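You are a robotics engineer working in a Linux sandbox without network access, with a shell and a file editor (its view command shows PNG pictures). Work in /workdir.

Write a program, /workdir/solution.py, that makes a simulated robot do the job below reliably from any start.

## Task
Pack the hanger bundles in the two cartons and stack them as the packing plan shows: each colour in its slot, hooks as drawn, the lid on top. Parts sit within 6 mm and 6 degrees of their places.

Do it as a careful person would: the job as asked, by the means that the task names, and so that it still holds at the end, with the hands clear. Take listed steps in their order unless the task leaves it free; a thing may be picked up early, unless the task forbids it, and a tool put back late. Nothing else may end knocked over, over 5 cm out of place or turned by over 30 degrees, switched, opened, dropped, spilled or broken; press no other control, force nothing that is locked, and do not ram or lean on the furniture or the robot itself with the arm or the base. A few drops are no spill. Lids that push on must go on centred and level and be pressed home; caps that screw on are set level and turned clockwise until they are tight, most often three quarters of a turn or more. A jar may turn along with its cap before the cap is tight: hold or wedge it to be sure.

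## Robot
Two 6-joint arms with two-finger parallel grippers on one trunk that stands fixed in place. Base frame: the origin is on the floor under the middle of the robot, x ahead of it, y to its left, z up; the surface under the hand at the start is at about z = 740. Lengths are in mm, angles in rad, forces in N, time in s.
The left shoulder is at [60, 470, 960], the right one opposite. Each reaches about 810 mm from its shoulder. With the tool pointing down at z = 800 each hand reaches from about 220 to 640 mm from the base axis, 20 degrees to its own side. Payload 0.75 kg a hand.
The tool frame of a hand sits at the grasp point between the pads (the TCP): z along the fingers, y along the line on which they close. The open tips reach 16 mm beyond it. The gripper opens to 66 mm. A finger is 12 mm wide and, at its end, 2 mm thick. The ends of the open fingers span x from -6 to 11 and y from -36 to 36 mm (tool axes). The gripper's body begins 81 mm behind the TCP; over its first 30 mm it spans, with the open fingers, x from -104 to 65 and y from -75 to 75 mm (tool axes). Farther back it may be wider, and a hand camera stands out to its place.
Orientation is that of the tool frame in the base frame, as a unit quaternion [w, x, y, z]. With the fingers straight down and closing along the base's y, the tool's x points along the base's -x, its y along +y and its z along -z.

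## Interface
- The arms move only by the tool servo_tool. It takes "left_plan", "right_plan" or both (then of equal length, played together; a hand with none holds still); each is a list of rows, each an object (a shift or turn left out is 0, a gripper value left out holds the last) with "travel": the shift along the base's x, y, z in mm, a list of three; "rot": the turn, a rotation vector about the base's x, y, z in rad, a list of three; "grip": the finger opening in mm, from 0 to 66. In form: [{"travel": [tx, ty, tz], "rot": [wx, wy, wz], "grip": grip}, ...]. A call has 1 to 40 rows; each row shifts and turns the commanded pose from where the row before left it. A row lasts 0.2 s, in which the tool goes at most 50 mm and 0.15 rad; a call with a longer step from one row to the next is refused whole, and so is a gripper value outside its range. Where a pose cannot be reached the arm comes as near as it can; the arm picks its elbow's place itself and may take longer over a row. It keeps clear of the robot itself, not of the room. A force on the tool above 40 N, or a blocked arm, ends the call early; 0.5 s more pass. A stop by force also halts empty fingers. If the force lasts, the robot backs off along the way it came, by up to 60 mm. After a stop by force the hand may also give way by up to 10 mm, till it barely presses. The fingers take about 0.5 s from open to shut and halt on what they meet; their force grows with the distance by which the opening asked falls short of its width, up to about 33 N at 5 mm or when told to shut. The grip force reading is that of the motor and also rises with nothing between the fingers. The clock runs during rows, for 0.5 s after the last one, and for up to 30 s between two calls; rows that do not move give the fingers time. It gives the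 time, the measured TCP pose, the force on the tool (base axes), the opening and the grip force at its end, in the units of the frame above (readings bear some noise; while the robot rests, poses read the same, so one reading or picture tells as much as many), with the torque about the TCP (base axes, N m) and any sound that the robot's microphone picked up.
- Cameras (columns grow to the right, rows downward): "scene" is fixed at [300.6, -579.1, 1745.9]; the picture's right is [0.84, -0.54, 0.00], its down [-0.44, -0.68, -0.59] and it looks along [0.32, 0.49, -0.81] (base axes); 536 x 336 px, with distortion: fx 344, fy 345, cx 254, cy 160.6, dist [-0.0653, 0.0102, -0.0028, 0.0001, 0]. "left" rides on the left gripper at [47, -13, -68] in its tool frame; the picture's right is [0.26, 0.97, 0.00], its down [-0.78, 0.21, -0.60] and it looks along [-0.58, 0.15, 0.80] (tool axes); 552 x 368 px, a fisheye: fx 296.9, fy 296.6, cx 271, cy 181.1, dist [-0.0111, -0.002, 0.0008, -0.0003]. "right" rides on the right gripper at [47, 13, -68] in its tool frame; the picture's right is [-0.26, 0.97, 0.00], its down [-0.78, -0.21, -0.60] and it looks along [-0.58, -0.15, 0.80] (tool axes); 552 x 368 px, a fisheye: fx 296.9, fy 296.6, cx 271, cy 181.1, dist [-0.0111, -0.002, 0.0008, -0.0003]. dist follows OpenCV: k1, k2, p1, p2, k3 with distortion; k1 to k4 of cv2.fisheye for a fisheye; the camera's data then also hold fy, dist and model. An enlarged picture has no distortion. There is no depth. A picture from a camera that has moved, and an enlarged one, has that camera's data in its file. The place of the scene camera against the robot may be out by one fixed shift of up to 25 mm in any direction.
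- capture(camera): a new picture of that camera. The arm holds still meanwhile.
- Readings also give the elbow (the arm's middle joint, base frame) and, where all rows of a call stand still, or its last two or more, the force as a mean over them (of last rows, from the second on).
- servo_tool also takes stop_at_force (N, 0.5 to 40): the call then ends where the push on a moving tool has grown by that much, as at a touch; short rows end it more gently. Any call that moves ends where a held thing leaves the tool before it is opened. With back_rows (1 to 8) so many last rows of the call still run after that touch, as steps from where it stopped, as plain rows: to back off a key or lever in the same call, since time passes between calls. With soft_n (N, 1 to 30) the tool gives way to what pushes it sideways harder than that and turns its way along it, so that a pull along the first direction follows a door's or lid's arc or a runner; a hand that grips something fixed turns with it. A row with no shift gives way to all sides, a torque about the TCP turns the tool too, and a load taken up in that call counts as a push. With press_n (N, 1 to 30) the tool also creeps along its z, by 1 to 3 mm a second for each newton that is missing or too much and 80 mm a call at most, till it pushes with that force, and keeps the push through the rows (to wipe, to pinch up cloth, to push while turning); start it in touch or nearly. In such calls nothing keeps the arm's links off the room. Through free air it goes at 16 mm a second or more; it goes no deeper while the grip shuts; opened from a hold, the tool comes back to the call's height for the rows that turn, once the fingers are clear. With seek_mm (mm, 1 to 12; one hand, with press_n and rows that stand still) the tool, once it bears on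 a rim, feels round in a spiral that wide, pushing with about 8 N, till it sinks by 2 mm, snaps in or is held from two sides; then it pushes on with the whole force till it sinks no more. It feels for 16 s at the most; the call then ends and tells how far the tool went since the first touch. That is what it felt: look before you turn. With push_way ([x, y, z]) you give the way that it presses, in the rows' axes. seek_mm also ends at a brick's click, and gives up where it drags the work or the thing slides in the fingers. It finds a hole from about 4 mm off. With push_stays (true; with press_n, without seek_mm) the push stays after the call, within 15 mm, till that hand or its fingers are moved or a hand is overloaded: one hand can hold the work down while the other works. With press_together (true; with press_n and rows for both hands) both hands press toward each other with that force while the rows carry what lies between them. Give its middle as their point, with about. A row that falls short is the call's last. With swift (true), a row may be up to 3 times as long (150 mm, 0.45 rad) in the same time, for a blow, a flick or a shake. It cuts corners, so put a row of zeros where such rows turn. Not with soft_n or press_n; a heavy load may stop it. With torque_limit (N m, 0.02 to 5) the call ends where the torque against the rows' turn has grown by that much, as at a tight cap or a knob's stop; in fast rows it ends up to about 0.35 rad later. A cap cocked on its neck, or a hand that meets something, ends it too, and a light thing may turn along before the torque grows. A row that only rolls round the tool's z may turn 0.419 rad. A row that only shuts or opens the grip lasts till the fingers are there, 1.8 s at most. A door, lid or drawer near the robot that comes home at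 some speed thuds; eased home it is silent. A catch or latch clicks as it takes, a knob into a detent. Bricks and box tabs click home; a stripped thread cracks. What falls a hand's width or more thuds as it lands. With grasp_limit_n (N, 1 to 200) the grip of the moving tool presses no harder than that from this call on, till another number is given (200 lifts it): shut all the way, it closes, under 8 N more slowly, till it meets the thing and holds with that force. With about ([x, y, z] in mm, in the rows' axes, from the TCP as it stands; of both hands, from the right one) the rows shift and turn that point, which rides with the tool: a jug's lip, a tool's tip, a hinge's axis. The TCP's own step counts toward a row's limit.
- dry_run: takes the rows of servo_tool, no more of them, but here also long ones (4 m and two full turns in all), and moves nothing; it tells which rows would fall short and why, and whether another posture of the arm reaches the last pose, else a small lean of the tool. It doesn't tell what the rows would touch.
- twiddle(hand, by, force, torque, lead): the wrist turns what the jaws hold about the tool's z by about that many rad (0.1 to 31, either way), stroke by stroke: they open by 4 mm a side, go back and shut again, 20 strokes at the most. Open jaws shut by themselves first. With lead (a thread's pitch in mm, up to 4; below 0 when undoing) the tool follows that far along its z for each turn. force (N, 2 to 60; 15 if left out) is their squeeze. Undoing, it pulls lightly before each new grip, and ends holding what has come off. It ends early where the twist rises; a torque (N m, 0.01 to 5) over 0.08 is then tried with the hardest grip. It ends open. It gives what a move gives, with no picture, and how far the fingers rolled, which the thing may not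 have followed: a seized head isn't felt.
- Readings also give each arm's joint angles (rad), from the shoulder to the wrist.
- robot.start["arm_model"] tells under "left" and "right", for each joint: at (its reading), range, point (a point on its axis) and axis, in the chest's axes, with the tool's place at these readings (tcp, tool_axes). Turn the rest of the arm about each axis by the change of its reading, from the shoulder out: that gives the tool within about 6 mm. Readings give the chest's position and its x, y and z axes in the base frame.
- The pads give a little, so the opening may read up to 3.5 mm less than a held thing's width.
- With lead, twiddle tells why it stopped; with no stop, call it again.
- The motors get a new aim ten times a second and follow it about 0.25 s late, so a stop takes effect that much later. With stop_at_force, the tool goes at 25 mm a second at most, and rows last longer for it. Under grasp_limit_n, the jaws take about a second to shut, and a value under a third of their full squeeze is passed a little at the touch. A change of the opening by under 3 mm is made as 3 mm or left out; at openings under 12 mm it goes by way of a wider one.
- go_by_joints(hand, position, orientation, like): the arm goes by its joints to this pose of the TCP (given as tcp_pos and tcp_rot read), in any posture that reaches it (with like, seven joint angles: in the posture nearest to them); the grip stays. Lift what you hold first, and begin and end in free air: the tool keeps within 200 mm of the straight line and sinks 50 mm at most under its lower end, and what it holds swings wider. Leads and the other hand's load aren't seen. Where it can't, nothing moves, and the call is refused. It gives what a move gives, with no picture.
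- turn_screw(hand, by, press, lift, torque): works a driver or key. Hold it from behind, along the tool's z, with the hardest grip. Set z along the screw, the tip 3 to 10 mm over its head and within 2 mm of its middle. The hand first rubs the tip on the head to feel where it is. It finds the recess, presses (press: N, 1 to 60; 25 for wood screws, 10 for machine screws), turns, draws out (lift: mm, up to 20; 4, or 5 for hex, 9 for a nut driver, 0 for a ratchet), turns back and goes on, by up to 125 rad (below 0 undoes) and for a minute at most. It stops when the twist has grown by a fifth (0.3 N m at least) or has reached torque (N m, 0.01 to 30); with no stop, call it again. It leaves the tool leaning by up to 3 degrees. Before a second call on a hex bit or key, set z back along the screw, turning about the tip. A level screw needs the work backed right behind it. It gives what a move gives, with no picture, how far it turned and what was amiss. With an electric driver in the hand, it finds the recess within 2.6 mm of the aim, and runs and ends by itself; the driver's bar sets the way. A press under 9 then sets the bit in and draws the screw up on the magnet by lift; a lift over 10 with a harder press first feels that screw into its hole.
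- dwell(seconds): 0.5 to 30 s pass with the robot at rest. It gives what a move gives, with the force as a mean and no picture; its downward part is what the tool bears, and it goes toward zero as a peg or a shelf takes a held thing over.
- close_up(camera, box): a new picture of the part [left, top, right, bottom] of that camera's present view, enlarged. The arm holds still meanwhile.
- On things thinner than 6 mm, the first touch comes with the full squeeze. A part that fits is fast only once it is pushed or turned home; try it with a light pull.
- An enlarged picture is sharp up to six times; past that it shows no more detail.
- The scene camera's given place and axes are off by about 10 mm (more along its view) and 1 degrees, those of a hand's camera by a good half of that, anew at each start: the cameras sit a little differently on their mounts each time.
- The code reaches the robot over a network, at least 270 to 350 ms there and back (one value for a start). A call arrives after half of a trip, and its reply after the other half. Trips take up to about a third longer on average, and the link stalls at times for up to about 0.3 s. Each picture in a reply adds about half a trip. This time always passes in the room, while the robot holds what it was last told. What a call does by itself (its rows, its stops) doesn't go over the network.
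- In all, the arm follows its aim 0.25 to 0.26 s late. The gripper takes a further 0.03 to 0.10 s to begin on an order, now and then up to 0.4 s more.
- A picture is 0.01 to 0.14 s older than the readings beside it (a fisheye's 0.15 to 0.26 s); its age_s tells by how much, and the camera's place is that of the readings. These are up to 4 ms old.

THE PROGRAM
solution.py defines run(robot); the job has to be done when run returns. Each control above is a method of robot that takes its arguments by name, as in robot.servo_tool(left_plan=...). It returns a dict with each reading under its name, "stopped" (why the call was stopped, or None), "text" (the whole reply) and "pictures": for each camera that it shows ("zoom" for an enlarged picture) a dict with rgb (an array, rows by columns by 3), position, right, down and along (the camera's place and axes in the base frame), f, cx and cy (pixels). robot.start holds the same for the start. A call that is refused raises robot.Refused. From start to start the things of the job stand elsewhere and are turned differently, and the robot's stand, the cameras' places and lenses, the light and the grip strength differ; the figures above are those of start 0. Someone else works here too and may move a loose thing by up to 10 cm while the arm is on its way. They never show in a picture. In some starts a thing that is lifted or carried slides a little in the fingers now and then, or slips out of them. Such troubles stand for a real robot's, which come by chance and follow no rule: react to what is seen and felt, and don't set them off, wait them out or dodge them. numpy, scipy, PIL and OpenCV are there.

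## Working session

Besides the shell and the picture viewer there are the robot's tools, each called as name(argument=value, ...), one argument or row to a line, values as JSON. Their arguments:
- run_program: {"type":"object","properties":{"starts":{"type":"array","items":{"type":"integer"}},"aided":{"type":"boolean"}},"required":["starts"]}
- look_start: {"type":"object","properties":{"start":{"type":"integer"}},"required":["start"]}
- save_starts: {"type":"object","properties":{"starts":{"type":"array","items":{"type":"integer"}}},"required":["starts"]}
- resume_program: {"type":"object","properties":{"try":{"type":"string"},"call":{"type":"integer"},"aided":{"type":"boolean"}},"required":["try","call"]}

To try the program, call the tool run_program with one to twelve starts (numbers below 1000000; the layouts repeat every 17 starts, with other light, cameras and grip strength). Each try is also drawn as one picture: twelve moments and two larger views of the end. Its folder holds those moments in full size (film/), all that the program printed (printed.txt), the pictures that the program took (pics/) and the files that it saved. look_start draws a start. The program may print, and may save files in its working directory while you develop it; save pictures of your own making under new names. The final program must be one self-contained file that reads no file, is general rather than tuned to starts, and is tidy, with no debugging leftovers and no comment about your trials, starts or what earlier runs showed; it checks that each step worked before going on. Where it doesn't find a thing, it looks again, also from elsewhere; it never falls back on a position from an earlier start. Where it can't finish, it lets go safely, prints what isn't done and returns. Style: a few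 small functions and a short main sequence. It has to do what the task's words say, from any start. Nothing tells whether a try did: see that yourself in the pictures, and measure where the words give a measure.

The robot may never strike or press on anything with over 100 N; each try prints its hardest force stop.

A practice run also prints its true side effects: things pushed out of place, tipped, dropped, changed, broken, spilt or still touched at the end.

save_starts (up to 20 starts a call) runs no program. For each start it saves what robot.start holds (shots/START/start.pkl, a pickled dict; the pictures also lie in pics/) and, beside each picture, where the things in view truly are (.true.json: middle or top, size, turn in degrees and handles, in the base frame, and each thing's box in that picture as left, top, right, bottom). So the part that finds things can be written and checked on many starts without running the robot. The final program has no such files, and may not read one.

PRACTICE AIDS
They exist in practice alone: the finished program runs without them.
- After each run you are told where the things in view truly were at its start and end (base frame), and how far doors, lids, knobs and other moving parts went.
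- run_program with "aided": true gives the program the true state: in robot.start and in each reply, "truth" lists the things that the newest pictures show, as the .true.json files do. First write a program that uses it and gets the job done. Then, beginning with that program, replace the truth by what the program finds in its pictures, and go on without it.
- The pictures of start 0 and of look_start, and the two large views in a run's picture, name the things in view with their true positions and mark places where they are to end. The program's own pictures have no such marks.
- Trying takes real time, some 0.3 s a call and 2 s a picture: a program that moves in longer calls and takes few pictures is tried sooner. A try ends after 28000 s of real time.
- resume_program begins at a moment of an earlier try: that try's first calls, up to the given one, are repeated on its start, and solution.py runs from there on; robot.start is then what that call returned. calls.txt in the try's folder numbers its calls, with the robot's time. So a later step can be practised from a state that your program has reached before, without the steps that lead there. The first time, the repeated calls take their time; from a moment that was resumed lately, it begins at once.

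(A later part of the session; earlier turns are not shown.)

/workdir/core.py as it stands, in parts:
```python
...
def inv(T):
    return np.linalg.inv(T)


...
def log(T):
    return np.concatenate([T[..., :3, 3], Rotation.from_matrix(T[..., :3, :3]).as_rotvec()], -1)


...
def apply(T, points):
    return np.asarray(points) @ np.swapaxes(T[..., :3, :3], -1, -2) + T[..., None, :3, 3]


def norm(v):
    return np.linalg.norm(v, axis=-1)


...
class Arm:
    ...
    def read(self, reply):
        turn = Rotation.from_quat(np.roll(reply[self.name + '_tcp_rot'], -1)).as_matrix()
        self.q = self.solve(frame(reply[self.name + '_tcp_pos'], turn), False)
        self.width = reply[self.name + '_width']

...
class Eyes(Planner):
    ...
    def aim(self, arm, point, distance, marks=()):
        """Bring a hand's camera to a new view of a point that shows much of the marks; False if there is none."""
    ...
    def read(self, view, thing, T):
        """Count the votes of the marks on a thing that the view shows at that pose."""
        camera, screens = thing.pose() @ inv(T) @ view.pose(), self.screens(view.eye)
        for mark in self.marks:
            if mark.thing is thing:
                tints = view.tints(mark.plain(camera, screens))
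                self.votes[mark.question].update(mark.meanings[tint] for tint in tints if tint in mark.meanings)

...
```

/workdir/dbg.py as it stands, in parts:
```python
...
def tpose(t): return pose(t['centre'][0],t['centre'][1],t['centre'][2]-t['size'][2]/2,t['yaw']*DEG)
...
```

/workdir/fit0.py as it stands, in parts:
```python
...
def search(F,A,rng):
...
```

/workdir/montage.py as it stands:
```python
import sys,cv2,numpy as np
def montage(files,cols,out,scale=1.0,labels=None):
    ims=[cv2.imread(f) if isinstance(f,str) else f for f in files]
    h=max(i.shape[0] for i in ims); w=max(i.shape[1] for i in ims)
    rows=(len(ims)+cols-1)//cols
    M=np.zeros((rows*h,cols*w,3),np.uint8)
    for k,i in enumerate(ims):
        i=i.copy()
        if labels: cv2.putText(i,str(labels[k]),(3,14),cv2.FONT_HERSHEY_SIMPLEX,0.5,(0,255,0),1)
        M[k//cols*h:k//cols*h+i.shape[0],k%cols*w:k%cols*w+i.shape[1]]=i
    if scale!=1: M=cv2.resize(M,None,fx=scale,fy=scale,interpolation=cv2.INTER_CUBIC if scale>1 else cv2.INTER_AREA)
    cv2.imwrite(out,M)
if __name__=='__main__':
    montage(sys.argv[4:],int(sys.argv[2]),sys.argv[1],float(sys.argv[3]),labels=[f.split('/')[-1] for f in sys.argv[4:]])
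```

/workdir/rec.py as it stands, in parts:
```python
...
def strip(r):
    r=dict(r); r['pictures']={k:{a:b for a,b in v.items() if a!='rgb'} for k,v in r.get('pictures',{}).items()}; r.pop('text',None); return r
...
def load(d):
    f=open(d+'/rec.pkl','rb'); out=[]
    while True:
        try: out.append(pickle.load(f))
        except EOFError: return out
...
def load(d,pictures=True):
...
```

```bash
cd /workdir && cat > t55.py <<'EOF'
import re,glob,sys,numpy as np,pickle
from collections import defaultdict
np.set_printoptions(precision=1,suppress=True,linewidth=200)
rows=[]
for d in sorted(glob.glob(sys.argv[1] if len(sys.argv)>1 else 'runs/021_*')):
    L=open(d+'/log.txt').read().split('\n'); cur=None; e=0; goal=False
    for i,l in enumerate(L):
        if re.search(r'^ *\d+ +\d+ [a-z]',l) and '->' in l: goal='bundle' in l and 'GOAL' in l; who=' '.join(l.split(':')[1].split()[:3])+' '+l.split()[2]
        if 'ASIDE' in l: goal=False
        if m:=re.search(r'TRIAL sway (\S+) err (\S+)',l): e=float(m[2])
        if m:=re.search(r'over w .*tilt (\d+)/(\S+) low (\d+)/(\d+)',l): t0=int(m[3])-int(m[4])
        if (m:=re.search(r'wiggled\((.*?),?\) to \[(.*?)\] f \[(.*?)\] (.*)',l)) and goal:
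            k=re.search(r'(down19|STANDS19) from \[(.*?)\] to \[(.*?)\] w (\S+) f \[(.*?)\](.*)',L[i+1]); tr=lambda s:re.search(r'err \[(.*?)\] yaw (\S+) tilt (\d+)/(\S+) low (\d+)/(\d+)',s)
            if k and tr(k[6]) and tr(m[4]):
                a,b=tr(m[4]),tr(k[6])
                rows.append(dict(d=d,n=int(L[i+1].split()[0]),sway=float(m[1] or 2),e=e,who=who,w=np.array(m[2].split(),float),b=np.array(k[3].split(),float),stands=k[1][0]=='S',tw=int(a[3]),tb=int(b[3]),lw=int(a[5])-int(a[6])-t0,lb=int(b[5])-int(b[6])-t0,eb=np.array(b[1].split(),float),res=L[i+2][9:].strip()[:60]))
            e=0
pickle.dump(rows,open('/tmp/rows.pkl','wb'))
C=defaultdict(lambda:[0,0,0])
for r in rows:
    r['bad']=r['stands'] or r['lb']<-4; c=C[r['sway'],abs(r['e'])]; c[0]+=1; c[1]+=r['bad']; c[2]+=(not r['bad']) and not r['res'].startswith('in')
for k in sorted(C): print(k,C[k])
G=np.array([[r['w'][2],r['b'][2],r['b'][2]-r['w'][2]] for r in rows if not r['bad']]); print(G.mean(0),G.std(0),np.sort(G,0)[-6:].T)
if '-v' in sys.argv:
  for r in rows:
    if r['bad'] or not r['res'].startswith('in'): print(r['d'][-2:],r['n'],r['who'],r['sway'],r['e'],'lag',r['w'][2],r['b'][2],'tilt',r['tw'],r['tb'],'low',r['lw'],r['lb'],'BAD'*r['bad'],r['res'][:42])
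EOF
python3 t55.py 'runs/021_*' -v | cut -c1-140
```

```text
(1.5, 0.0) [60, 9, 0]
(1.5, 1.5) [94, 18, 8]
(2.0, 0) [63, 8, 2]
(2.5, 0.0) [55, 6, 2]
(2.5, 1.5) [102, 16, 10]
[-0.   0.4  0.4] [2.1 1.7 3.1] [[3.5 3.7 3.8 3.8 4.2 6.7]
 [3.8 4.  4.2 4.3 4.4 4.9]
 [6.4 6.6 7.8 7.8 8.  8.4]]
38 147 right tilt 41 blue 2.5 1.5 lag -2.1 6.6 tilt 0 0 low -2 -1 BAD !! NOT IN 88/74 89/91
38 234 right tilt 41 blue 2.5 -1.5 lag -0.1 2.1 tilt 0 1 low 3 2  !! SLID 86/79 93/93 !21/44(w13.0) err [1.9
38 298 right tilt 41 blue 1.5 1.5 lag 6.9 16.4 tilt 1 1 low 0 2 BAD !! NOT IN 86/88 85/92 90/94
38 353 right tilt 41 blue 2.5 -1.5 lag -0.5 5.9 tilt 0 0 low 0 0 BAD !! NOT IN 93/86 86/88 91/95
38 435 right tilt 41 blue 2.5 1.5 lag 7.3 16.7 tilt 1 0 low 1 2 BAD !! NOT IN 87/80 88/93
38 631 right tilt 35 pink 2.5 0.0 lag 1.7 0.8 tilt 1 1 low -1 -1  !! SLID 73/88 81/95 !28/2(w12.8) err [2.4 
38 645 right tilt 35 pink 1.5 1.5 lag 7.0 16.5 tilt 1 0 low 1 3 BAD !! NOT IN 88/95 91/96
38 766 right tilt 35 white 2.5 1.5 lag 6.6 13.6 tilt 1 1 low 2 6 BAD !! NOT IN 80/87 80/95
38 1128 left tilt 46 white 1.5 1.5 lag 0.3 0.9 tilt 3 3 low 1 0  !! SLID 76/51 81/84 !75/41 err [5.0 -0.1 -
38 1216 left tilt 41 blue 1.5 0.0 lag 5.7 9.9 tilt 2 5 low -1 -9 BAD !! NOT IN 99/99 94/88
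38 1232 left tilt 41 blue 2.5 1.5 lag 6.5 15.0 tilt 1 2 low 2 0 BAD !! NOT IN !63/-2 92/93
38 1250 left tilt 41 blue 1.5 1.5 lag 7.1 15.9 tilt 1 2 low 1 1 BAD !! NOT IN 91/87 94/94
38 1475 left tilt 35 gold 1.5 1.5 lag -0.3 -0.1 tilt 0 0 low 2 1  !! SLID 77/62 84/76 !89/37 err [-0.8 0.5 0
38 1544 left tilt 35 gold 2.5 1.5 lag -0.6 -0.2 tilt 1 1 low 0 -1  !! SLID 82/84 84/85 !79/43 err [-2.5 -0.1 
38 1569 left tilt 35 gold 2.5 1.5 lag -0.6 -0.4 tilt 1 1 low 1 0  !! SLID 76/85 84/87 !81/28 err [-1.5 -0.6 
38 1616 left tilt 35 pink 1.5 1.5 lag 8.3 12.8 tilt 1 3 low 5 2 BAD !! NOT IN 93/93
38 1629 left tilt 35 pink 2.5 0.0 lag 6.6 12.0 tilt 2 3 low -1 -8 BAD !! NOT IN 85/86 90/97
38 1657 left tilt 35 pink 2.5 0.0 lag 8.9 10.5 tilt 2 4 low 1 -5 BAD !! NOT IN 82/83 85/83
38 1941 left tilt 35 pink 1.5 -1.5 lag 0.3 -2.2 tilt 1 1 low 2 1  !! SLID 89/92 91/96 !15/87(w12.8) err [-3.
38 1958 left tilt 35 pink 2.5 -1.5 lag 2.9 6.4 tilt 2 2 low -6 -5 BAD !! NOT IN 93/91 94/96
38 1970 left tilt 35 pink 1.5 0.0 lag 7.1 11.6 tilt 2 4 low 5 -1 BAD !! NOT IN 90/86 90/94
38 1983 left tilt 35 pink 2.0 0 lag 7.4 12.9 tilt 2 4 low -1 -6 BAD !! NOT IN 71/50 86/91
38 2055 left tilt 35 pink 1.5 1.5 lag 7.5 12.4 tilt 2 3 low 4 -1 BAD !! NOT IN 88/92 93/95
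38 2068 left tilt 35 pink 2.5 0.0 lag 6.7 12.1 tilt 3 3 low -2 -6 BAD !! NOT IN 75/84 90/92
38 2086 left tilt 35 pink 1.5 0.0 lag 5.4 8.2 tilt 2 5 low 0 -10 BAD !! NOT IN 72/69 90/93
38 2314 left tilt 35 pink 2.5 1.5 lag 4.6 12.5 tilt 2 3 low -1 -3 BAD !! NOT IN 89/90 91/94
38 2353 left tilt 35 pink 1.5 0.0 lag 4.6 7.1 tilt 2 5 low 1 -6 BAD !! NOT IN 91/91 92/94
40 161 right tilt 46 blue 2.5 1.5 lag 3.6 12.1 tilt 3 4 low -7 -6 BAD !! NOT IN 78/91 86/77
40 175 right tilt 46 blue 1.5 0.0 lag 3.2 6.1 tilt 3 8 low -1 -11 BAD !! NOT IN !78/25 89/74
40 214 right tilt 46 blue 2.5 -1.5 lag 3.8 12.5 tilt 3 4 low -6 -7 BAD !! NOT IN 90/61 93/95
40 232 right tilt 46 blue 2.0 0 lag 4.1 12.1 tilt 2 4 low -3 -7 BAD !! NOT IN 91/71 92/82
40 247 right tilt 46 blue 2.0 0 lag 3.9 12.5 tilt 3 4 low -4 -5 BAD !! NOT IN 88/60 89/81
40 264 right tilt 46 blue 2.0 0 lag 5.9 10.6 tilt 2 5 low -2 -9 BAD !! NOT IN 90/69 92/81
40 326 right tilt 41 blue 2.5 0.0 lag 1.9 6.8 tilt 4 7 low -10 -16 BAD !! NOT IN 82/83 86/95
40 406 right tilt 41 blue 1.5 1.5 lag 2.6 3.1 tilt 4 11 low -10 -24 BAD !! SLID 75/74 82/91 !46/10 err [-8.6 1.1 0
40 513 right tilt 46 blue 1.5 0.0 lag 4.8 5.2 tilt 2 9 low -4 -19 BAD !! SLID 92/65 66/56 !65/3 err [12.0 0.1 -0
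40 529 right tilt 46 blue 2.5 1.5 lag 4.2 12.8 tilt 2 3 low 3 2 BAD !! NOT IN 85/65 90/89
40 781 right tilt 35 white 2.0 0 lag 5.1 10.6 tilt 1 3 low -2 -3 BAD !! NOT IN 84/95 86/96
40 1007 right tilt 35 gold 2.5 -1.5 lag -0.5 -0.2 tilt 1 1 low -1 -2  !! SLID 84/94 88/97 !87/25 err [-1.2 0.9 0
40 1158 left tilt 35 white 1.5 1.5 lag -1.5 1.3 tilt 1 1 low 1 1  !! SLID 83/69 88/90 !75/13 err [-0.8 -1.3 
40 1176 left tilt 35 white 2.5 1.5 lag 0.6 -1.2 tilt 1 1 low -2 -3  !! SLID 79/58 88/88 !68/-48 err [-0.1 -1.6
40 1328 left tilt 28 gold 2.5 -1.5 lag 3.5 0.3 tilt 1 1 low 0 0  !! SLID 72/72 79/79 !85/41 err [-0.2 -0.6 
40 1350 left tilt 28 gold 1.5 1.5 lag 2.9 8.4 tilt 3 5 low -5 -9 BAD !! NOT IN 73/73 72/74
40 1366 left tilt 28 gold 2.5 1.5 lag 0.4 0.6 tilt 1 1 low 2 2  !! SLID 71/75(w13.2) 81/77 !68/-7 err [1.1
40 1555 left tilt 28 pink 2.0 0 lag -0.1 0.1 tilt 0 1 low 4 4  !! SLID 83/90 86/96 !40/80(w12.9) err [-2.
40 1593 left tilt 28 pink 2.5 0.0 lag -0.3 -0.5 tilt 1 1 low 0 0  !! SLID 93/95 80/83 89/92 !89/38 err [-0.5
40 1609 left tilt 28 pink 1.5 1.5 lag -1.7 0.8 tilt 1 1 low 2 1  !! SLID 85/90 85/94 !89/27 err [-2.6 -0.7 
40 1623 left tilt 28 pink 2.5 1.5 lag 3.1 8.3 tilt 2 4 low -2 -7 BAD !! NOT IN 93/92 93/94
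40 1636 left tilt 28 pink 1.5 -1.5 lag 0.7 7.7 tilt 4 5 low 0 -1 BAD !! NOT IN 85/85 90/92
40 1782 left tilt 28 white 1.5 -1.5 lag 0.8 0.7 tilt 1 1 low -1 0  !! SLID 93/97 84/83 88/92 !88/35 err [0.0 
40 1815 left tilt 28 white 2.5 -1.5 lag -0.6 3.2 tilt 2 2 low -1 -1  !! SLID 87/80 91/89 !83/22 err [-0.8 0.0 1
40 1830 left tilt 28 white 1.5 0.0 lag 6.5 12.5 tilt 2 3 low 0 5 BAD !! NOT IN 87/79 86/68
41 133 right tilt 35 gold 2.5 -1.5 lag 7.5 16.4 tilt 1 1 low -1 1 BAD !! NOT IN 91/78 92/85
41 555 right tilt 28 blue 1.5 1.5 lag 3.4 11.1 tilt 2 4 low -4 -5 BAD !! NOT IN 94/92 95/95(w13.0)
41 569 right tilt 28 blue 2.5 1.5 lag -0.9 0.8 tilt 0 0 low 0 1  !! SLID !65/-18 94/96 !88/49 err [-0.6 -0.
41 588 right tilt 28 blue 1.5 1.5 lag 3.5 12.3 tilt 2 3 low 1 0 BAD !! NOT IN !79/-20 95/92
41 686 right tilt 28 blue 2.0 0 lag 6.6 12.7 tilt 1 3 low 2 -1 BAD !! NOT IN 83/70 94/91
41 841 right tilt 46 white 2.5 1.5 lag 2.0 6.5 tilt 2 6 low -2 -8 BAD !! NOT IN 99/99 91/95
41 854 right tilt 46 white 1.5 1.5 lag 6.7 -3.9 tilt 1 1 low 3 1  !! SLID !57/11 91/94 !76/-6 err [-0.7 0.3 
41 1111 right tilt 46 gold 1.5 1.5 lag 4.8 14.3 tilt 2 2 low 3 4 BAD !! NOT IN 98/99 83/95
41 1341 right tilt 46 pink 2.5 -1.5 lag 3.6 9.3 tilt 2 3 low -2 -5 BAD !! NOT IN 96/97 94/97
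41 1355 right tilt 46 pink 1.5 -1.5 lag 4.6 13.2 tilt 2 2 low 2 5 BAD !! NOT IN 83/92 90/96
41 1369 right tilt 46 pink 2.5 -1.5 lag 4.1 12.5 tilt 3 2 low 0 2 BAD !! NOT IN 87/75 90/97
43 150 right tilt 28 blue 2.5 1.5 lag 4.8 5.8 tilt 1 7 low 1 -10 BAD !! NOT IN 96/95
43 310 right tilt 28 blue 2.5 1.5 lag -2.5 2.7 tilt 1 0 low 0 -1  !! SLID 83/95 92/98 !86/36 err [0.7 -1.1 -
43 326 right tilt 28 blue 1.5 1.5 lag 5.4 15.1 tilt 1 0 low 2 2 BAD !! NOT IN 75/94 88/98
43 350 right tilt 28 blue 2.0 0 lag 3.2 8.5 tilt 1 5 low -1 -8 BAD !! NOT IN 83/95 89/99
43 384 right tilt 28 blue 2.0 0 lag 5.8 8.6 tilt 1 5 low 5 -4 BAD !! NOT IN 91/98 92/98
43 546 right tilt 28 pink 1.5 1.5 lag 4.8 12.3 tilt 1 2 low -1 -3 BAD !! NOT IN 86/98 90/99
43 828 right tilt 20 gold 1.5 -1.5 lag -0.8 -0.5 tilt 0 0 low 0 0  !! SLID 90/96 77/88 80/98 !90/42 err [0.5 
43 846 right tilt 20 gold 2.5 0.0 lag 4.8 9.3 tilt 1 5 low 0 -6 BAD !! NOT IN 80/64 82/94
43 866 right tilt 20 gold 1.5 -1.5 lag 4.8 12.4 tilt 1 2 low 3 1 BAD !! NOT IN !7/31 84/80
43 911 right tilt 20 gold 1.5 -1.5 lag 3.1 12.3 tilt 1 3 low -1 1 BAD !! NOT IN 92/100 79/95
43 934 right tilt 20 gold 2.0 0 lag 1.1 1.7 tilt 1 1 low -1 -1  !! SLID !45/-23 80/88 !65/-14 err [-2.9 -0
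43 1482 left tilt 41 blue 1.5 0.0 lag 5.0 11.1 tilt 2 4 low -3 -7 BAD !! NOT IN 95/94 91/86 95/92
43 1508 left tilt 41 blue 1.5 1.5 lag 6.6 15.9 tilt 1 2 low 0 1 BAD !! NOT IN 90/87 92/94
43 1843 left tilt 35 pink 1.5 0.0 lag 6.0 9.7 tilt 2 4 low 4 -3 BAD !! NOT IN 89/88
43 1964 left tilt 35 white 1.5 -1.5 lag 5.0 11.6 tilt 1 3 low 2 -1 BAD !! NOT IN 90/78 94/92
43 1983 left tilt 35 white 2.5 0.0 lag 4.3 11.9 tilt 2 3 low 1 0 BAD !! NOT IN 86/60 94/73
```

```bash
cd /workdir && export OMP_NUM_THREADS=1 && cat > t56.py <<'EOF'
from dbg import *
import re
from collections import defaultdict
np.set_printoptions(precision=1,suppress=True,linewidth=200)
rows=pickle.load(open('/tmp/rows.pkl','rb')); out=[]
for d in sorted({r['d'] for r in rows}):
    L=rec.load(d); calls={n:r for n,name,kw,r in L if name!='note'}
    lines=open(d+'/log.txt').read().split('\n'); fresh={}; f=True; aim={}
    for l in lines:
        if ' -> ' in l: f=True; m=re.search(r'-> \w+ \[(.*?)\]',l); tgt=np.array(m[1].split(),float)
        if 'down19' in l or 'STANDS19' in l: fresh[int(l.split()[0])]=f; aim[int(l.split()[0])]=tgt
        if 'NOT IN' in l or 'SLID' in l: f=False
    for r in rows:
        if r['d']!=d: continue
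        n=r['n']; t=calls[n-2]['truth']; col=r['who'].split()[-1]
        cs=[x for x in t if 'banded' in x['name'] and norm(np.array(x['centre'][:2])-aim[n][:2])<130]
        bs=[x for x in t if col in x['name'] and 'bundle' in x['name'] and norm(np.array(x['centre'][:2])-aim[n][:2])<40 and x['centre'][2]>aim[n][2]+70]
        if not cs or not bs: continue
        c=max(cs,key=lambda x:x['centre'][2]); b=bs[0]; p=apply(inv(tpose(c)),[b['centre']])[0]; k=round(p[1]/24.4)
        out.append((r['stands'] or r['lb']<-4,fresh[n],r['e'],r['sway'],p[0],p[1]-24.4*k,k,(b['yaw']-c['yaw']+180)%360-180,b['tilt'],b['foot_top_z'][0]-c['foot_top_z'][0]))
A=np.array(out,float); np.save('/tmp/A.npy',A); print(len(A))
for f in (1,0):
    for e in (-1.5,0,1.5):
        S=A[(A[:,1]==f)&(A[:,2]==e)]; print('fresh',f,'e',e,len(S),'bad',S[:,0].sum(),'true y',S[:,5].mean().round(2),S[:,5].std().round(2),'low',S[:,9].mean().round(1),S[:,9].std().round(1))
for lo in np.arange(-5,5):
    S=A[(A[:,5]>=lo)&(A[:,5]<lo+1)]; print(lo,len(S),S[:,0].sum(),end=' | ')
print()
for k in range(-3,4):
    S=A[A[:,6]==k]; print(k,len(S),S[:,0].sum(),S[S[:,0]>0][:,5].round(1))
for lo in range(68,82,2):
    S=A[(A[:,9]>=lo)&(A[:,9]<lo+2)]; print('low',lo,len(S),S[:,0].sum(),end=' | ')
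EOF
python3 t56.py
```

```text
373
fresh 1 e -1.5 43 bad 2.0 true y -1.67 1.02 low 70.7 5.3
fresh 1 e 0 84 bad 3.0 true y -0.15 0.95 low 71.1 4.8
fresh 1 e 1.5 64 bad 6.0 true y 1.35 0.98 low 70.6 5.5
fresh 0 e -1.5 37 bad 9.0 true y -1.15 1.18 low 71.9 5.2
fresh 0 e 0 93 bad 20.0 true y -0.07 0.92 low 72.2 4.7
fresh 0 e 1.5 52 bad 17.0 true y 1.54 1.24 low 71.0 5.7
-5 1 1.0 | -4 6 2.0 | -3 26 4.0 | -2 47 5.0 | -1 93 7.0 | 0 112 14.0 | 1 49 9.0 | 2 30 11.0 | 3 7 3.0 | 4 2 1.0 | 
-3 46 4.0 [-2.5 -2.  -1.8 -0.8]
-2 57 8.0 [ 4.8  1.7  3.1  0.1 -1.2 -2.2 -2.2  0.9]
-1 38 12.0 [ 2.3  0.3  0.4 -0.7  0.3  1.3  2.3  2.3 -0.6 -3.3 -3.  -4.3]
0 49 2.0 [1.  1.3]
1 45 4.0 [2.7 2.  2.3 2.6]
2 59 10.0 [1.3 2.3 3.3 1.6 0.9 2.2 0.2 0.2 0.2 3.2]
3 79 17.0 [ 1.8  2.8  0.9  1.9  2.3  0.5 -2.1 -1.4 -0.4 -1.5 -0.5  1.7  0.6  1.6 -0.4  0.7 -0.2]
low 68 13 8.0 | low 70 16 5.0 | low 72 78 3.0 | low 74 122 18.0 | low 76 45 9.0 | low 78 9 3.0 | low 80 1 0.0 | 
```

```bash
cd /workdir && export OMP_NUM_THREADS=1 && cat > t57.py <<'EOF'
from dbg import *
np.set_printoptions(precision=1,suppress=True,linewidth=200)
rows=pickle.load(open('/tmp/rows.pkl','rb')); good=[]; bad=[]
for d in sorted({r['d'] for r in rows}):
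    calls={n:r for n,name,kw,r in rec.load(d) if name!='note'}
    for r in rows:
        if r['d']!=d: continue
        n=r['n']; cs=[[x for x in calls[k]['truth'] if 'banded' in x['name']] for k in (n-2,n)]
        m=max([norm(np.array(a['centre'])-b['centre']) for a in cs[0] for b in cs[1] if a['name']==b['name']]+[0])
        if r['stands'] or r['lb']<-4: bad.append((r['b'][2],r['w'][2],r['tb'],m))
        else: good.append((r['b'][2],r['w'][2],r['tb'],m))
G=np.array(good); print(np.sort(G[:,3])[-15:]); print(np.array(sorted(bad))[:20].T)
EOF
python3 t57.py; grep -n "slid in\|not in its slot\|HANGS" runs/021_start41/log.txt | head; grep -c HANGS runs/021_*/log.txt
```

```text
[1.  1.  1.  1.  1.  1.  1.  1.  1.  1.4 1.4 1.4 1.4 2.  3. ]
[[ 3.1  5.2  5.8  5.9  6.1  6.4  6.5  6.6  6.8  7.1  7.7  8.2  8.3  8.4  8.5  8.6  9.3  9.3  9.7  9.9]
 [ 2.6  4.8  4.8 -0.5  3.2  2.9  2.  -2.1  1.9  4.6  0.7  5.4  3.1  2.9  3.2  5.8  3.6  4.8  6.   5.7]
 [11.   9.   7.   0.   8.   2.   6.   0.   7.   5.   5.   5.   4.   5.   5.   5.   3.   5.   4.   5. ]
 [11.7 10.2  6.3  0.   8.1  0.   2.4  2.   5.8  1.   0.   1.4  1.   1.   3.6  5.4  1.   1.   1.   1.4]]
434:862 1600 !!! ASIDE the white bundle has slid in the fingers err [-1.0 -0.3 0.8] yaw 0.6 tilt 1/1.0 low 1049/1049
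440:879 1631 !!! RECOVER the white bundle has slid in the fingers widths [66.0, 0.0]
775:1552 2923 !!! RECOVER the white bundle is not in its slot widths [65.8, 0.0]
runs/021_start38/log.txt:1
runs/021_start40/log.txt:0
runs/021_start41/log.txt:0
runs/021_start43/log.txt:0
```

```bash
cd /workdir && sed -n '768,790p' runs/021_start41/log.txt | sed 's/  */ /g' | cut -c1-200; echo; grep -n -B8 -A12 "held thing left" runs/021_start40/log.txt | sed 's/  */ /g' | cut -c1-210 | head -40
```

```text
1528 2862 in 88/78 92/91 95/78
1531 2866 over |r +upp 0.99/100 v[1.2]
1531 2866 upper moved [0.2 0.3 -0.0 -0.0 -0.0 -0.0] err [-0.7 0.0 0.3] yaw -0.3 tilt 0/0.1 low 884/884
1531 2866 over w 13.9 err [-2.5 0.0 0.2] yaw -0.2 tilt 0/0.1 low 1055/1056
1535 2878 wiggled(2,) to [-0.6 0.1 -2.1 -0.1 -0.1 0.0] f [0.7, 1.2, -2.4] err [-2.3 0.0 0.1] yaw -0.3 tilt 0/0.1 low 941/942
1536 2879 down19 from [0.6 0.1 2.3] to [-0.1 0.5 2.2 0.2 -0.1 -0.1] w 13.9 f [4.8, 2.0, 2.6] err [-1.9 -0.3 -0.2] yaw -0.2 tilt 0/0.3 low 935/937
1537 2879 in 89/74 92/90 97/82
1552 2923 !!! RECOVER the white bundle is not in its slot widths [65.8, 0.0]
1553 2924 !!! lose white bundle
1555 2928 |s
1556 2928 white bundle: right tilt 51 roll 0 at [ 9. -0.] from [ 439. -284.] -> GOAL [ 616. -158. 935. -165.] aside 0
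1560 2940 !!! ASIDE the white bundle is not in the hand unlisted?
1560 2940 !!! RECOVER the white bundle is not in the hand widths [65.8, 0.0]
1562 2943 !!! lose white bundle
1564 2947 |s |s
1565 2947 white bundle: right tilt 51 roll 0 at [ 9. -0.] from [ 439. -284.] -> GOAL [ 616. -158. 935. -165.] aside 0
1569 2958 !!! ASIDE the white bundle is not in the hand unlisted?
1569 2958 !!! RECOVER the white bundle is not in the hand widths [65.8, 0.0]
1571 2962 !!! lose white bundle
1573 2966 |s |s
1574 2966 white bundle: right tilt 51 roll 0 at [ 9. -0.] from [ 439. -284.] -> GOAL [ 616. -158. 935. -165.] aside 0
1578 2977 !!! ASIDE the white bundle is not in the hand unlisted?
1578 2977 !!! RECOVER the white bundle is not in the hand widths [65.8, 0.0]

553-1073 1991 upper moved [-0.6 1.6 -0.1 0.0 0.0 0.3] err [0.2 1.6 0.1] yaw 0.5 tilt 0/0.0 low 740/740
554-1073 1991 upper carton: right tilt 32 roll 0 at [136. -31.] from [ 708. -245.] -> GOAL [404. 82. 883. -98.] aside 0
555-1076 1996 before |r +upp 0.69/45 v[1.4] |s +upp 0.94/337 v[0.6]
556-1076 1996 upper moved [-0.2 0.1 -0.0 -0.1 -0.0 0.1] err [0.5 1.3 0.2] yaw 0.5 tilt 0/0.0 low 740/740
557-1081 2001 near |r -upp 0.50/34 v[2.1] |s +upp 0.94/313 v[0.8]
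558-1081 2001 upper moved [-0.1 0.3 0.2 0.0 -0.0 0.1] err [0.6 1.1 -0.0] yaw 0.4 tilt 0/0.0 low 740/740
559-1086 2007 held |r v[11.8] |s +upp 0.92/300 v[1.5]
560-1086 2007 upper moved [4.0 1.3 -3.7 0.1 -1.6 -0.2] err [0.4 0.6 0.6] yaw 0.3 tilt 2/2.3 low 755/754
561:1087 2012 !!! ASIDE the right arm was stopped: stopped in row 11 (right hand): the held thing left the tool; the commanded pose is now the measured one err [93.7 6.2 -175.7] yaw 9.5 tilt 0/1.2 low 740/914
562:1087 2012 !!! RECOVER the right arm was stopped: stopped in row 11 (right hand): the held thing left the tool; the commanded pose is now the measured one widths [65.6, 0.0]
563-1089 2016 !!! lose upper carton
564-1091 2020 |s
565-1091 2020 try upper carton [ 674.5 -195.8 740. -88.9] +upp 0.99/395
566-1092 2020 upper carton: right tilt 32 roll 0 at [136. 11.] from [ 675. -196.] -> GOAL [405. 82. 883. -98.] aside 0
567-1095 2027 before |r -upp 0.57/29 v[2.1] |s +upp 1.00/399 v[0.8]
568-1095 2027 upper moved [-0.9 -0.9 -0.0 -0.0 -0.0 -0.1] err [0.0 0.6 0.0] yaw 0.3 tilt 0/0.0 low 740/740
569-1099 2031 near |r -upp 0.56/30 v[2.1] |s +upp 1.00/374 v[0.8]
570-1099 2031 upper moved [-0.3 -0.1 0.0 -0.0 0.0 -0.0] err [0.3 0.7 -0.0] yaw 0.3 tilt 0/0.0 low 740/740
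571-1104 2036 held |r v[12.4] |s +upp 0.98/359 v[1.5]
572-1104 2036 upper moved [3.5 1.5 -4.1 0.2 -1.6 -0.3] err [0.1 0.7 0.6] yaw -0.0 tilt 2/2.0 low 756/755
573-1110 2053 over |r v[12.5 2.1] |s +upp 0.99/291 +low 0.99/200 v[1.8 0.8] |l +upp 0.75/158 +low 0.78/161 v[0.8 0.6]
574-1110 2053 upper moved [1.4 -0.6 -6.2 0.4 -0.8 -0.1] err [-0.0 0.8 0.1] yaw -0.4 tilt 2/1.7 low 894/894
```

```bash
cd /workdir && grep -h -B5 "ASIDE.*not seen" runs/021_start*/log.txt | grep -E "over \||ASIDE|blue +moved|pink +moved|gold +moved" | sed 's/  */ /g' | cut -c1-330; grep -B6 -A8 HANGS runs/021_start38/log.txt | sed 's/  */ /g' | cut -c1-200
```

```text
158 343 over |r +low 0.99/102 v[12.8 1.0] |s +low 0.98/358 +blu 0.65/109 v[3.0 0.6] |l +low 0.94/269 -blu 0.15/30! v[3.0 0.5] |l +low 0.93/205 -blu 0.14/32!! v[3.0 0.4] |l +low 0.88/227 -blu 0.17/32!!! v[3.0 0.4]
158 343 blue moved [-12.9 -2.1 11.5 -0.2 6.0 0.6] err [5.0 0.8 -0.0] yaw -0.2 tilt 1/5.7 low 917/911
158 343 !!! ASIDE the blue bundle is not seen where it should be err [5.0 0.8 -0.0] yaw -0.2 tilt 1/5.7 low 917/911
248 523 over |r +low 0.99/99 v[13.0 1.1] |s +low 0.97/354 +blu 0.56/100 v[3.2 0.6] |l +low 0.93/295 -blu 0.22/51 v[3.2 0.5] |l +low 0.93/167 -blu 0.23/48 v[3.2 0.4] |l +low 0.93/263 -blu 0.22/47 v[3.2 0.4] |l +low 0.93/290 -blu 0.21/41! v[3.2 0.4]
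248 523 blue moved [-10.2 -2.9 14.5 -0.5 5.9 1.0] err [4.9 0.2 0.1] yaw -1.0 tilt 1/5.6 low 922/917
248 523 !!! ASIDE the blue bundle is not seen where it should be err [4.9 0.2 0.1] yaw -1.0 tilt 1/5.6 low 922/917
311 641 over |r +low 1.00/110 v[12.9 1.0] |s +low 0.96/356 +blu 0.63/107 v[3.2 0.6] |l +low 0.97/235 -blu 0.29/54 v[3.1 0.5] |l +low 0.91/167 -blu 0.22/42 v[3.1 0.4] |l +low 0.95/203 -blu 0.27/50 v[3.1 0.4] |l +low 0.91/163 -blu 0.14/30! v[3.1 0.4]
311 641 blue moved [-10.3 -1.7 8.9 0.1 4.7 -0.3] err [5.1 1.0 -0.3] yaw -0.9 tilt 2/4.0 low 905/904
311 641 !!! ASIDE the blue bundle is not seen where it should be err [5.1 1.0 -0.3] yaw -0.9 tilt 2/4.0 low 905/904
366 752 over |r +low 1.00/102 v[12.9 1.0] |s +low 0.98/354 +blu 0.52/98 v[2.9 0.6] |l +low 0.94/278 -blu 0.21/43! v[2.8 0.5] |l +low 0.93/201 -blu 0.24/48! v[2.8 0.4] |l +low 0.93/280 -blu 0.33/74! v[2.8 0.4] |l +low 0.92/294 -blu 0.25/46! v[2.8 0.4]
366 752 blue moved [-10.6 -2.6 12.6 -0.6 4.9 0.6] err [4.7 0.4 -1.2] yaw -0.7 tilt 0/4.8 low 919/915
366 752 !!! ASIDE the blue bundle is not seen where it should be err [4.7 0.4 -1.2] yaw -0.7 tilt 0/4.8 low 919/915
1649 3198 over |l +upp 1.00/131 v[13.1 0.8] |s +upp 1.00/188 +pin 0.38/31 v[8.1 0.6] |r +upp 0.88/77 -pin 0.31/67 v[8.1 0.5] |r +upp 0.91/253 -pin 0.27/54 v[8.1 0.5] |r +upp 0.89/205 -pin 0.33/70 v[8.1 0.4] |r +upp 0.85/196 -pin 0.24/51 v[8.1 0.4]
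1649 3198 pink moved [-6.3 -7.0 -1.6 -3.2 3.2 -1.6] err [4.6 5.5 6.2] yaw 4.1 tilt 4/5.1 low 1045/1041
1649 3198 !!! ASIDE the pink bundle is not seen where it should be err [4.6 5.5 6.2] yaw 4.1 tilt 4/5.1 low 1045/1041
776 1498 over |r +low 1.00/119 v[12.8 0.8] |s +low 1.00/134 +gol 0.44/64 v[4.8 0.7] |l +low 0.98/306 -gol 0.32/49 v[4.8 0.5] |l +low 0.91/290 -gol 0.31/60 v[4.8 0.5] |l +low 0.99/294 -gol 0.33/54 v[4.8 0.5] |l +low 0.99/266 -gol 0.34/66 v[4.8 0.4]
776 1498 gold moved [-6.1 -4.0 -1.2 -1.6 2.0 1.3] err [1.3 -1.6 3.5] yaw -0.2 tilt 2/2.3 low 910/907
776 1498 !!! ASIDE the gold bundle is not seen where it should be err [1.3 -1.6 3.5] yaw -0.2 tilt 2/2.3 low 910/907
2164 4381 over |l v[12.4] |s +pin 0.63/56 v[4.8] |r +pin 0.49/101 v[0.9]
2164 4381 pink moved [2.7 0.6 6.1 -0.3 -0.6 -0.3] err [0.6 -0.2 0.6] yaw 1.4 tilt 1/1.3 low 889/889
2164 4381 over w 12.8 err [0.6 -0.2 0.6] yaw 1.4 tilt 1/1.3 low 889/889
2169 4393 wiggled(2,) to [0.1 0.7 0.0 0.0 -0.1 0.0] f [4.4, -0.9, -1.3] err [0.6 -0.7 0.4] yaw 1.4 tilt 2/0.1 low 787/787
2172 4397 down19 from [0.1 0.7 0.2] to [-0.7 0.4 2.8 0.2 0.2 -0.0] w 12.8 f [0.2, 1.8, 8.4] err [1.0 -0.3 0.5] yaw 0.5 tilt 1/0.3 low 744/744
2173 4397 in 80/54 87/89 78/73
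2176 4402 !! HANGS w 15.4 err [-3.9 1.1 -11.8] yaw 0.5 tilt 6/0.3 low 757/781
2183 4426 over |l v[12.4] |s +pin 0.75/72 v[5.9] |r +pin 0.46/86 v[1.3]
2183 4426 pink moved [-10.1 3.1 -4.2 0.3 4.4 -0.6] err [0.9 0.7 -1.5] yaw 1.0 tilt 6/4.4 low 870/877
2183 4426 over w 15.6 err [0.9 0.7 -1.5] yaw 1.0 tilt 6/4.4 low 870/877
2189 4438 wiggled(2,) to [-1.9 4.5 5.3 0.8 -0.1 -0.2] f [2.8, 3.1, 6.1] err [2.3 -0.6 -1.9] yaw 1.6 tilt 3/0.9 low 788/792
2190 4440 !! STANDS19 from [1.9 4.7 5.4] to [-8.1 10.7 41.6 2.3 0.5 0.7] w 14.5 f [-2.3, 12.8, 22.9] err [7.5 -3.2 2.0] yaw 1.7 tilt 7/2.4 low 769/782
2190 4440 !! NOT IN !2/34(w15.4) 57/89
2199 4471 over |l v[13.1] |s +pin 0.78/107 v[4.0] |r +pin 0.63/121 v[1.1]
2199 4471 pink moved [15.0 1.6 1.1 1.0 -7.0 2.5] err [-0.1 -2.2 1.8] yaw 0.1 tilt 8/7.4 low 875/881
```

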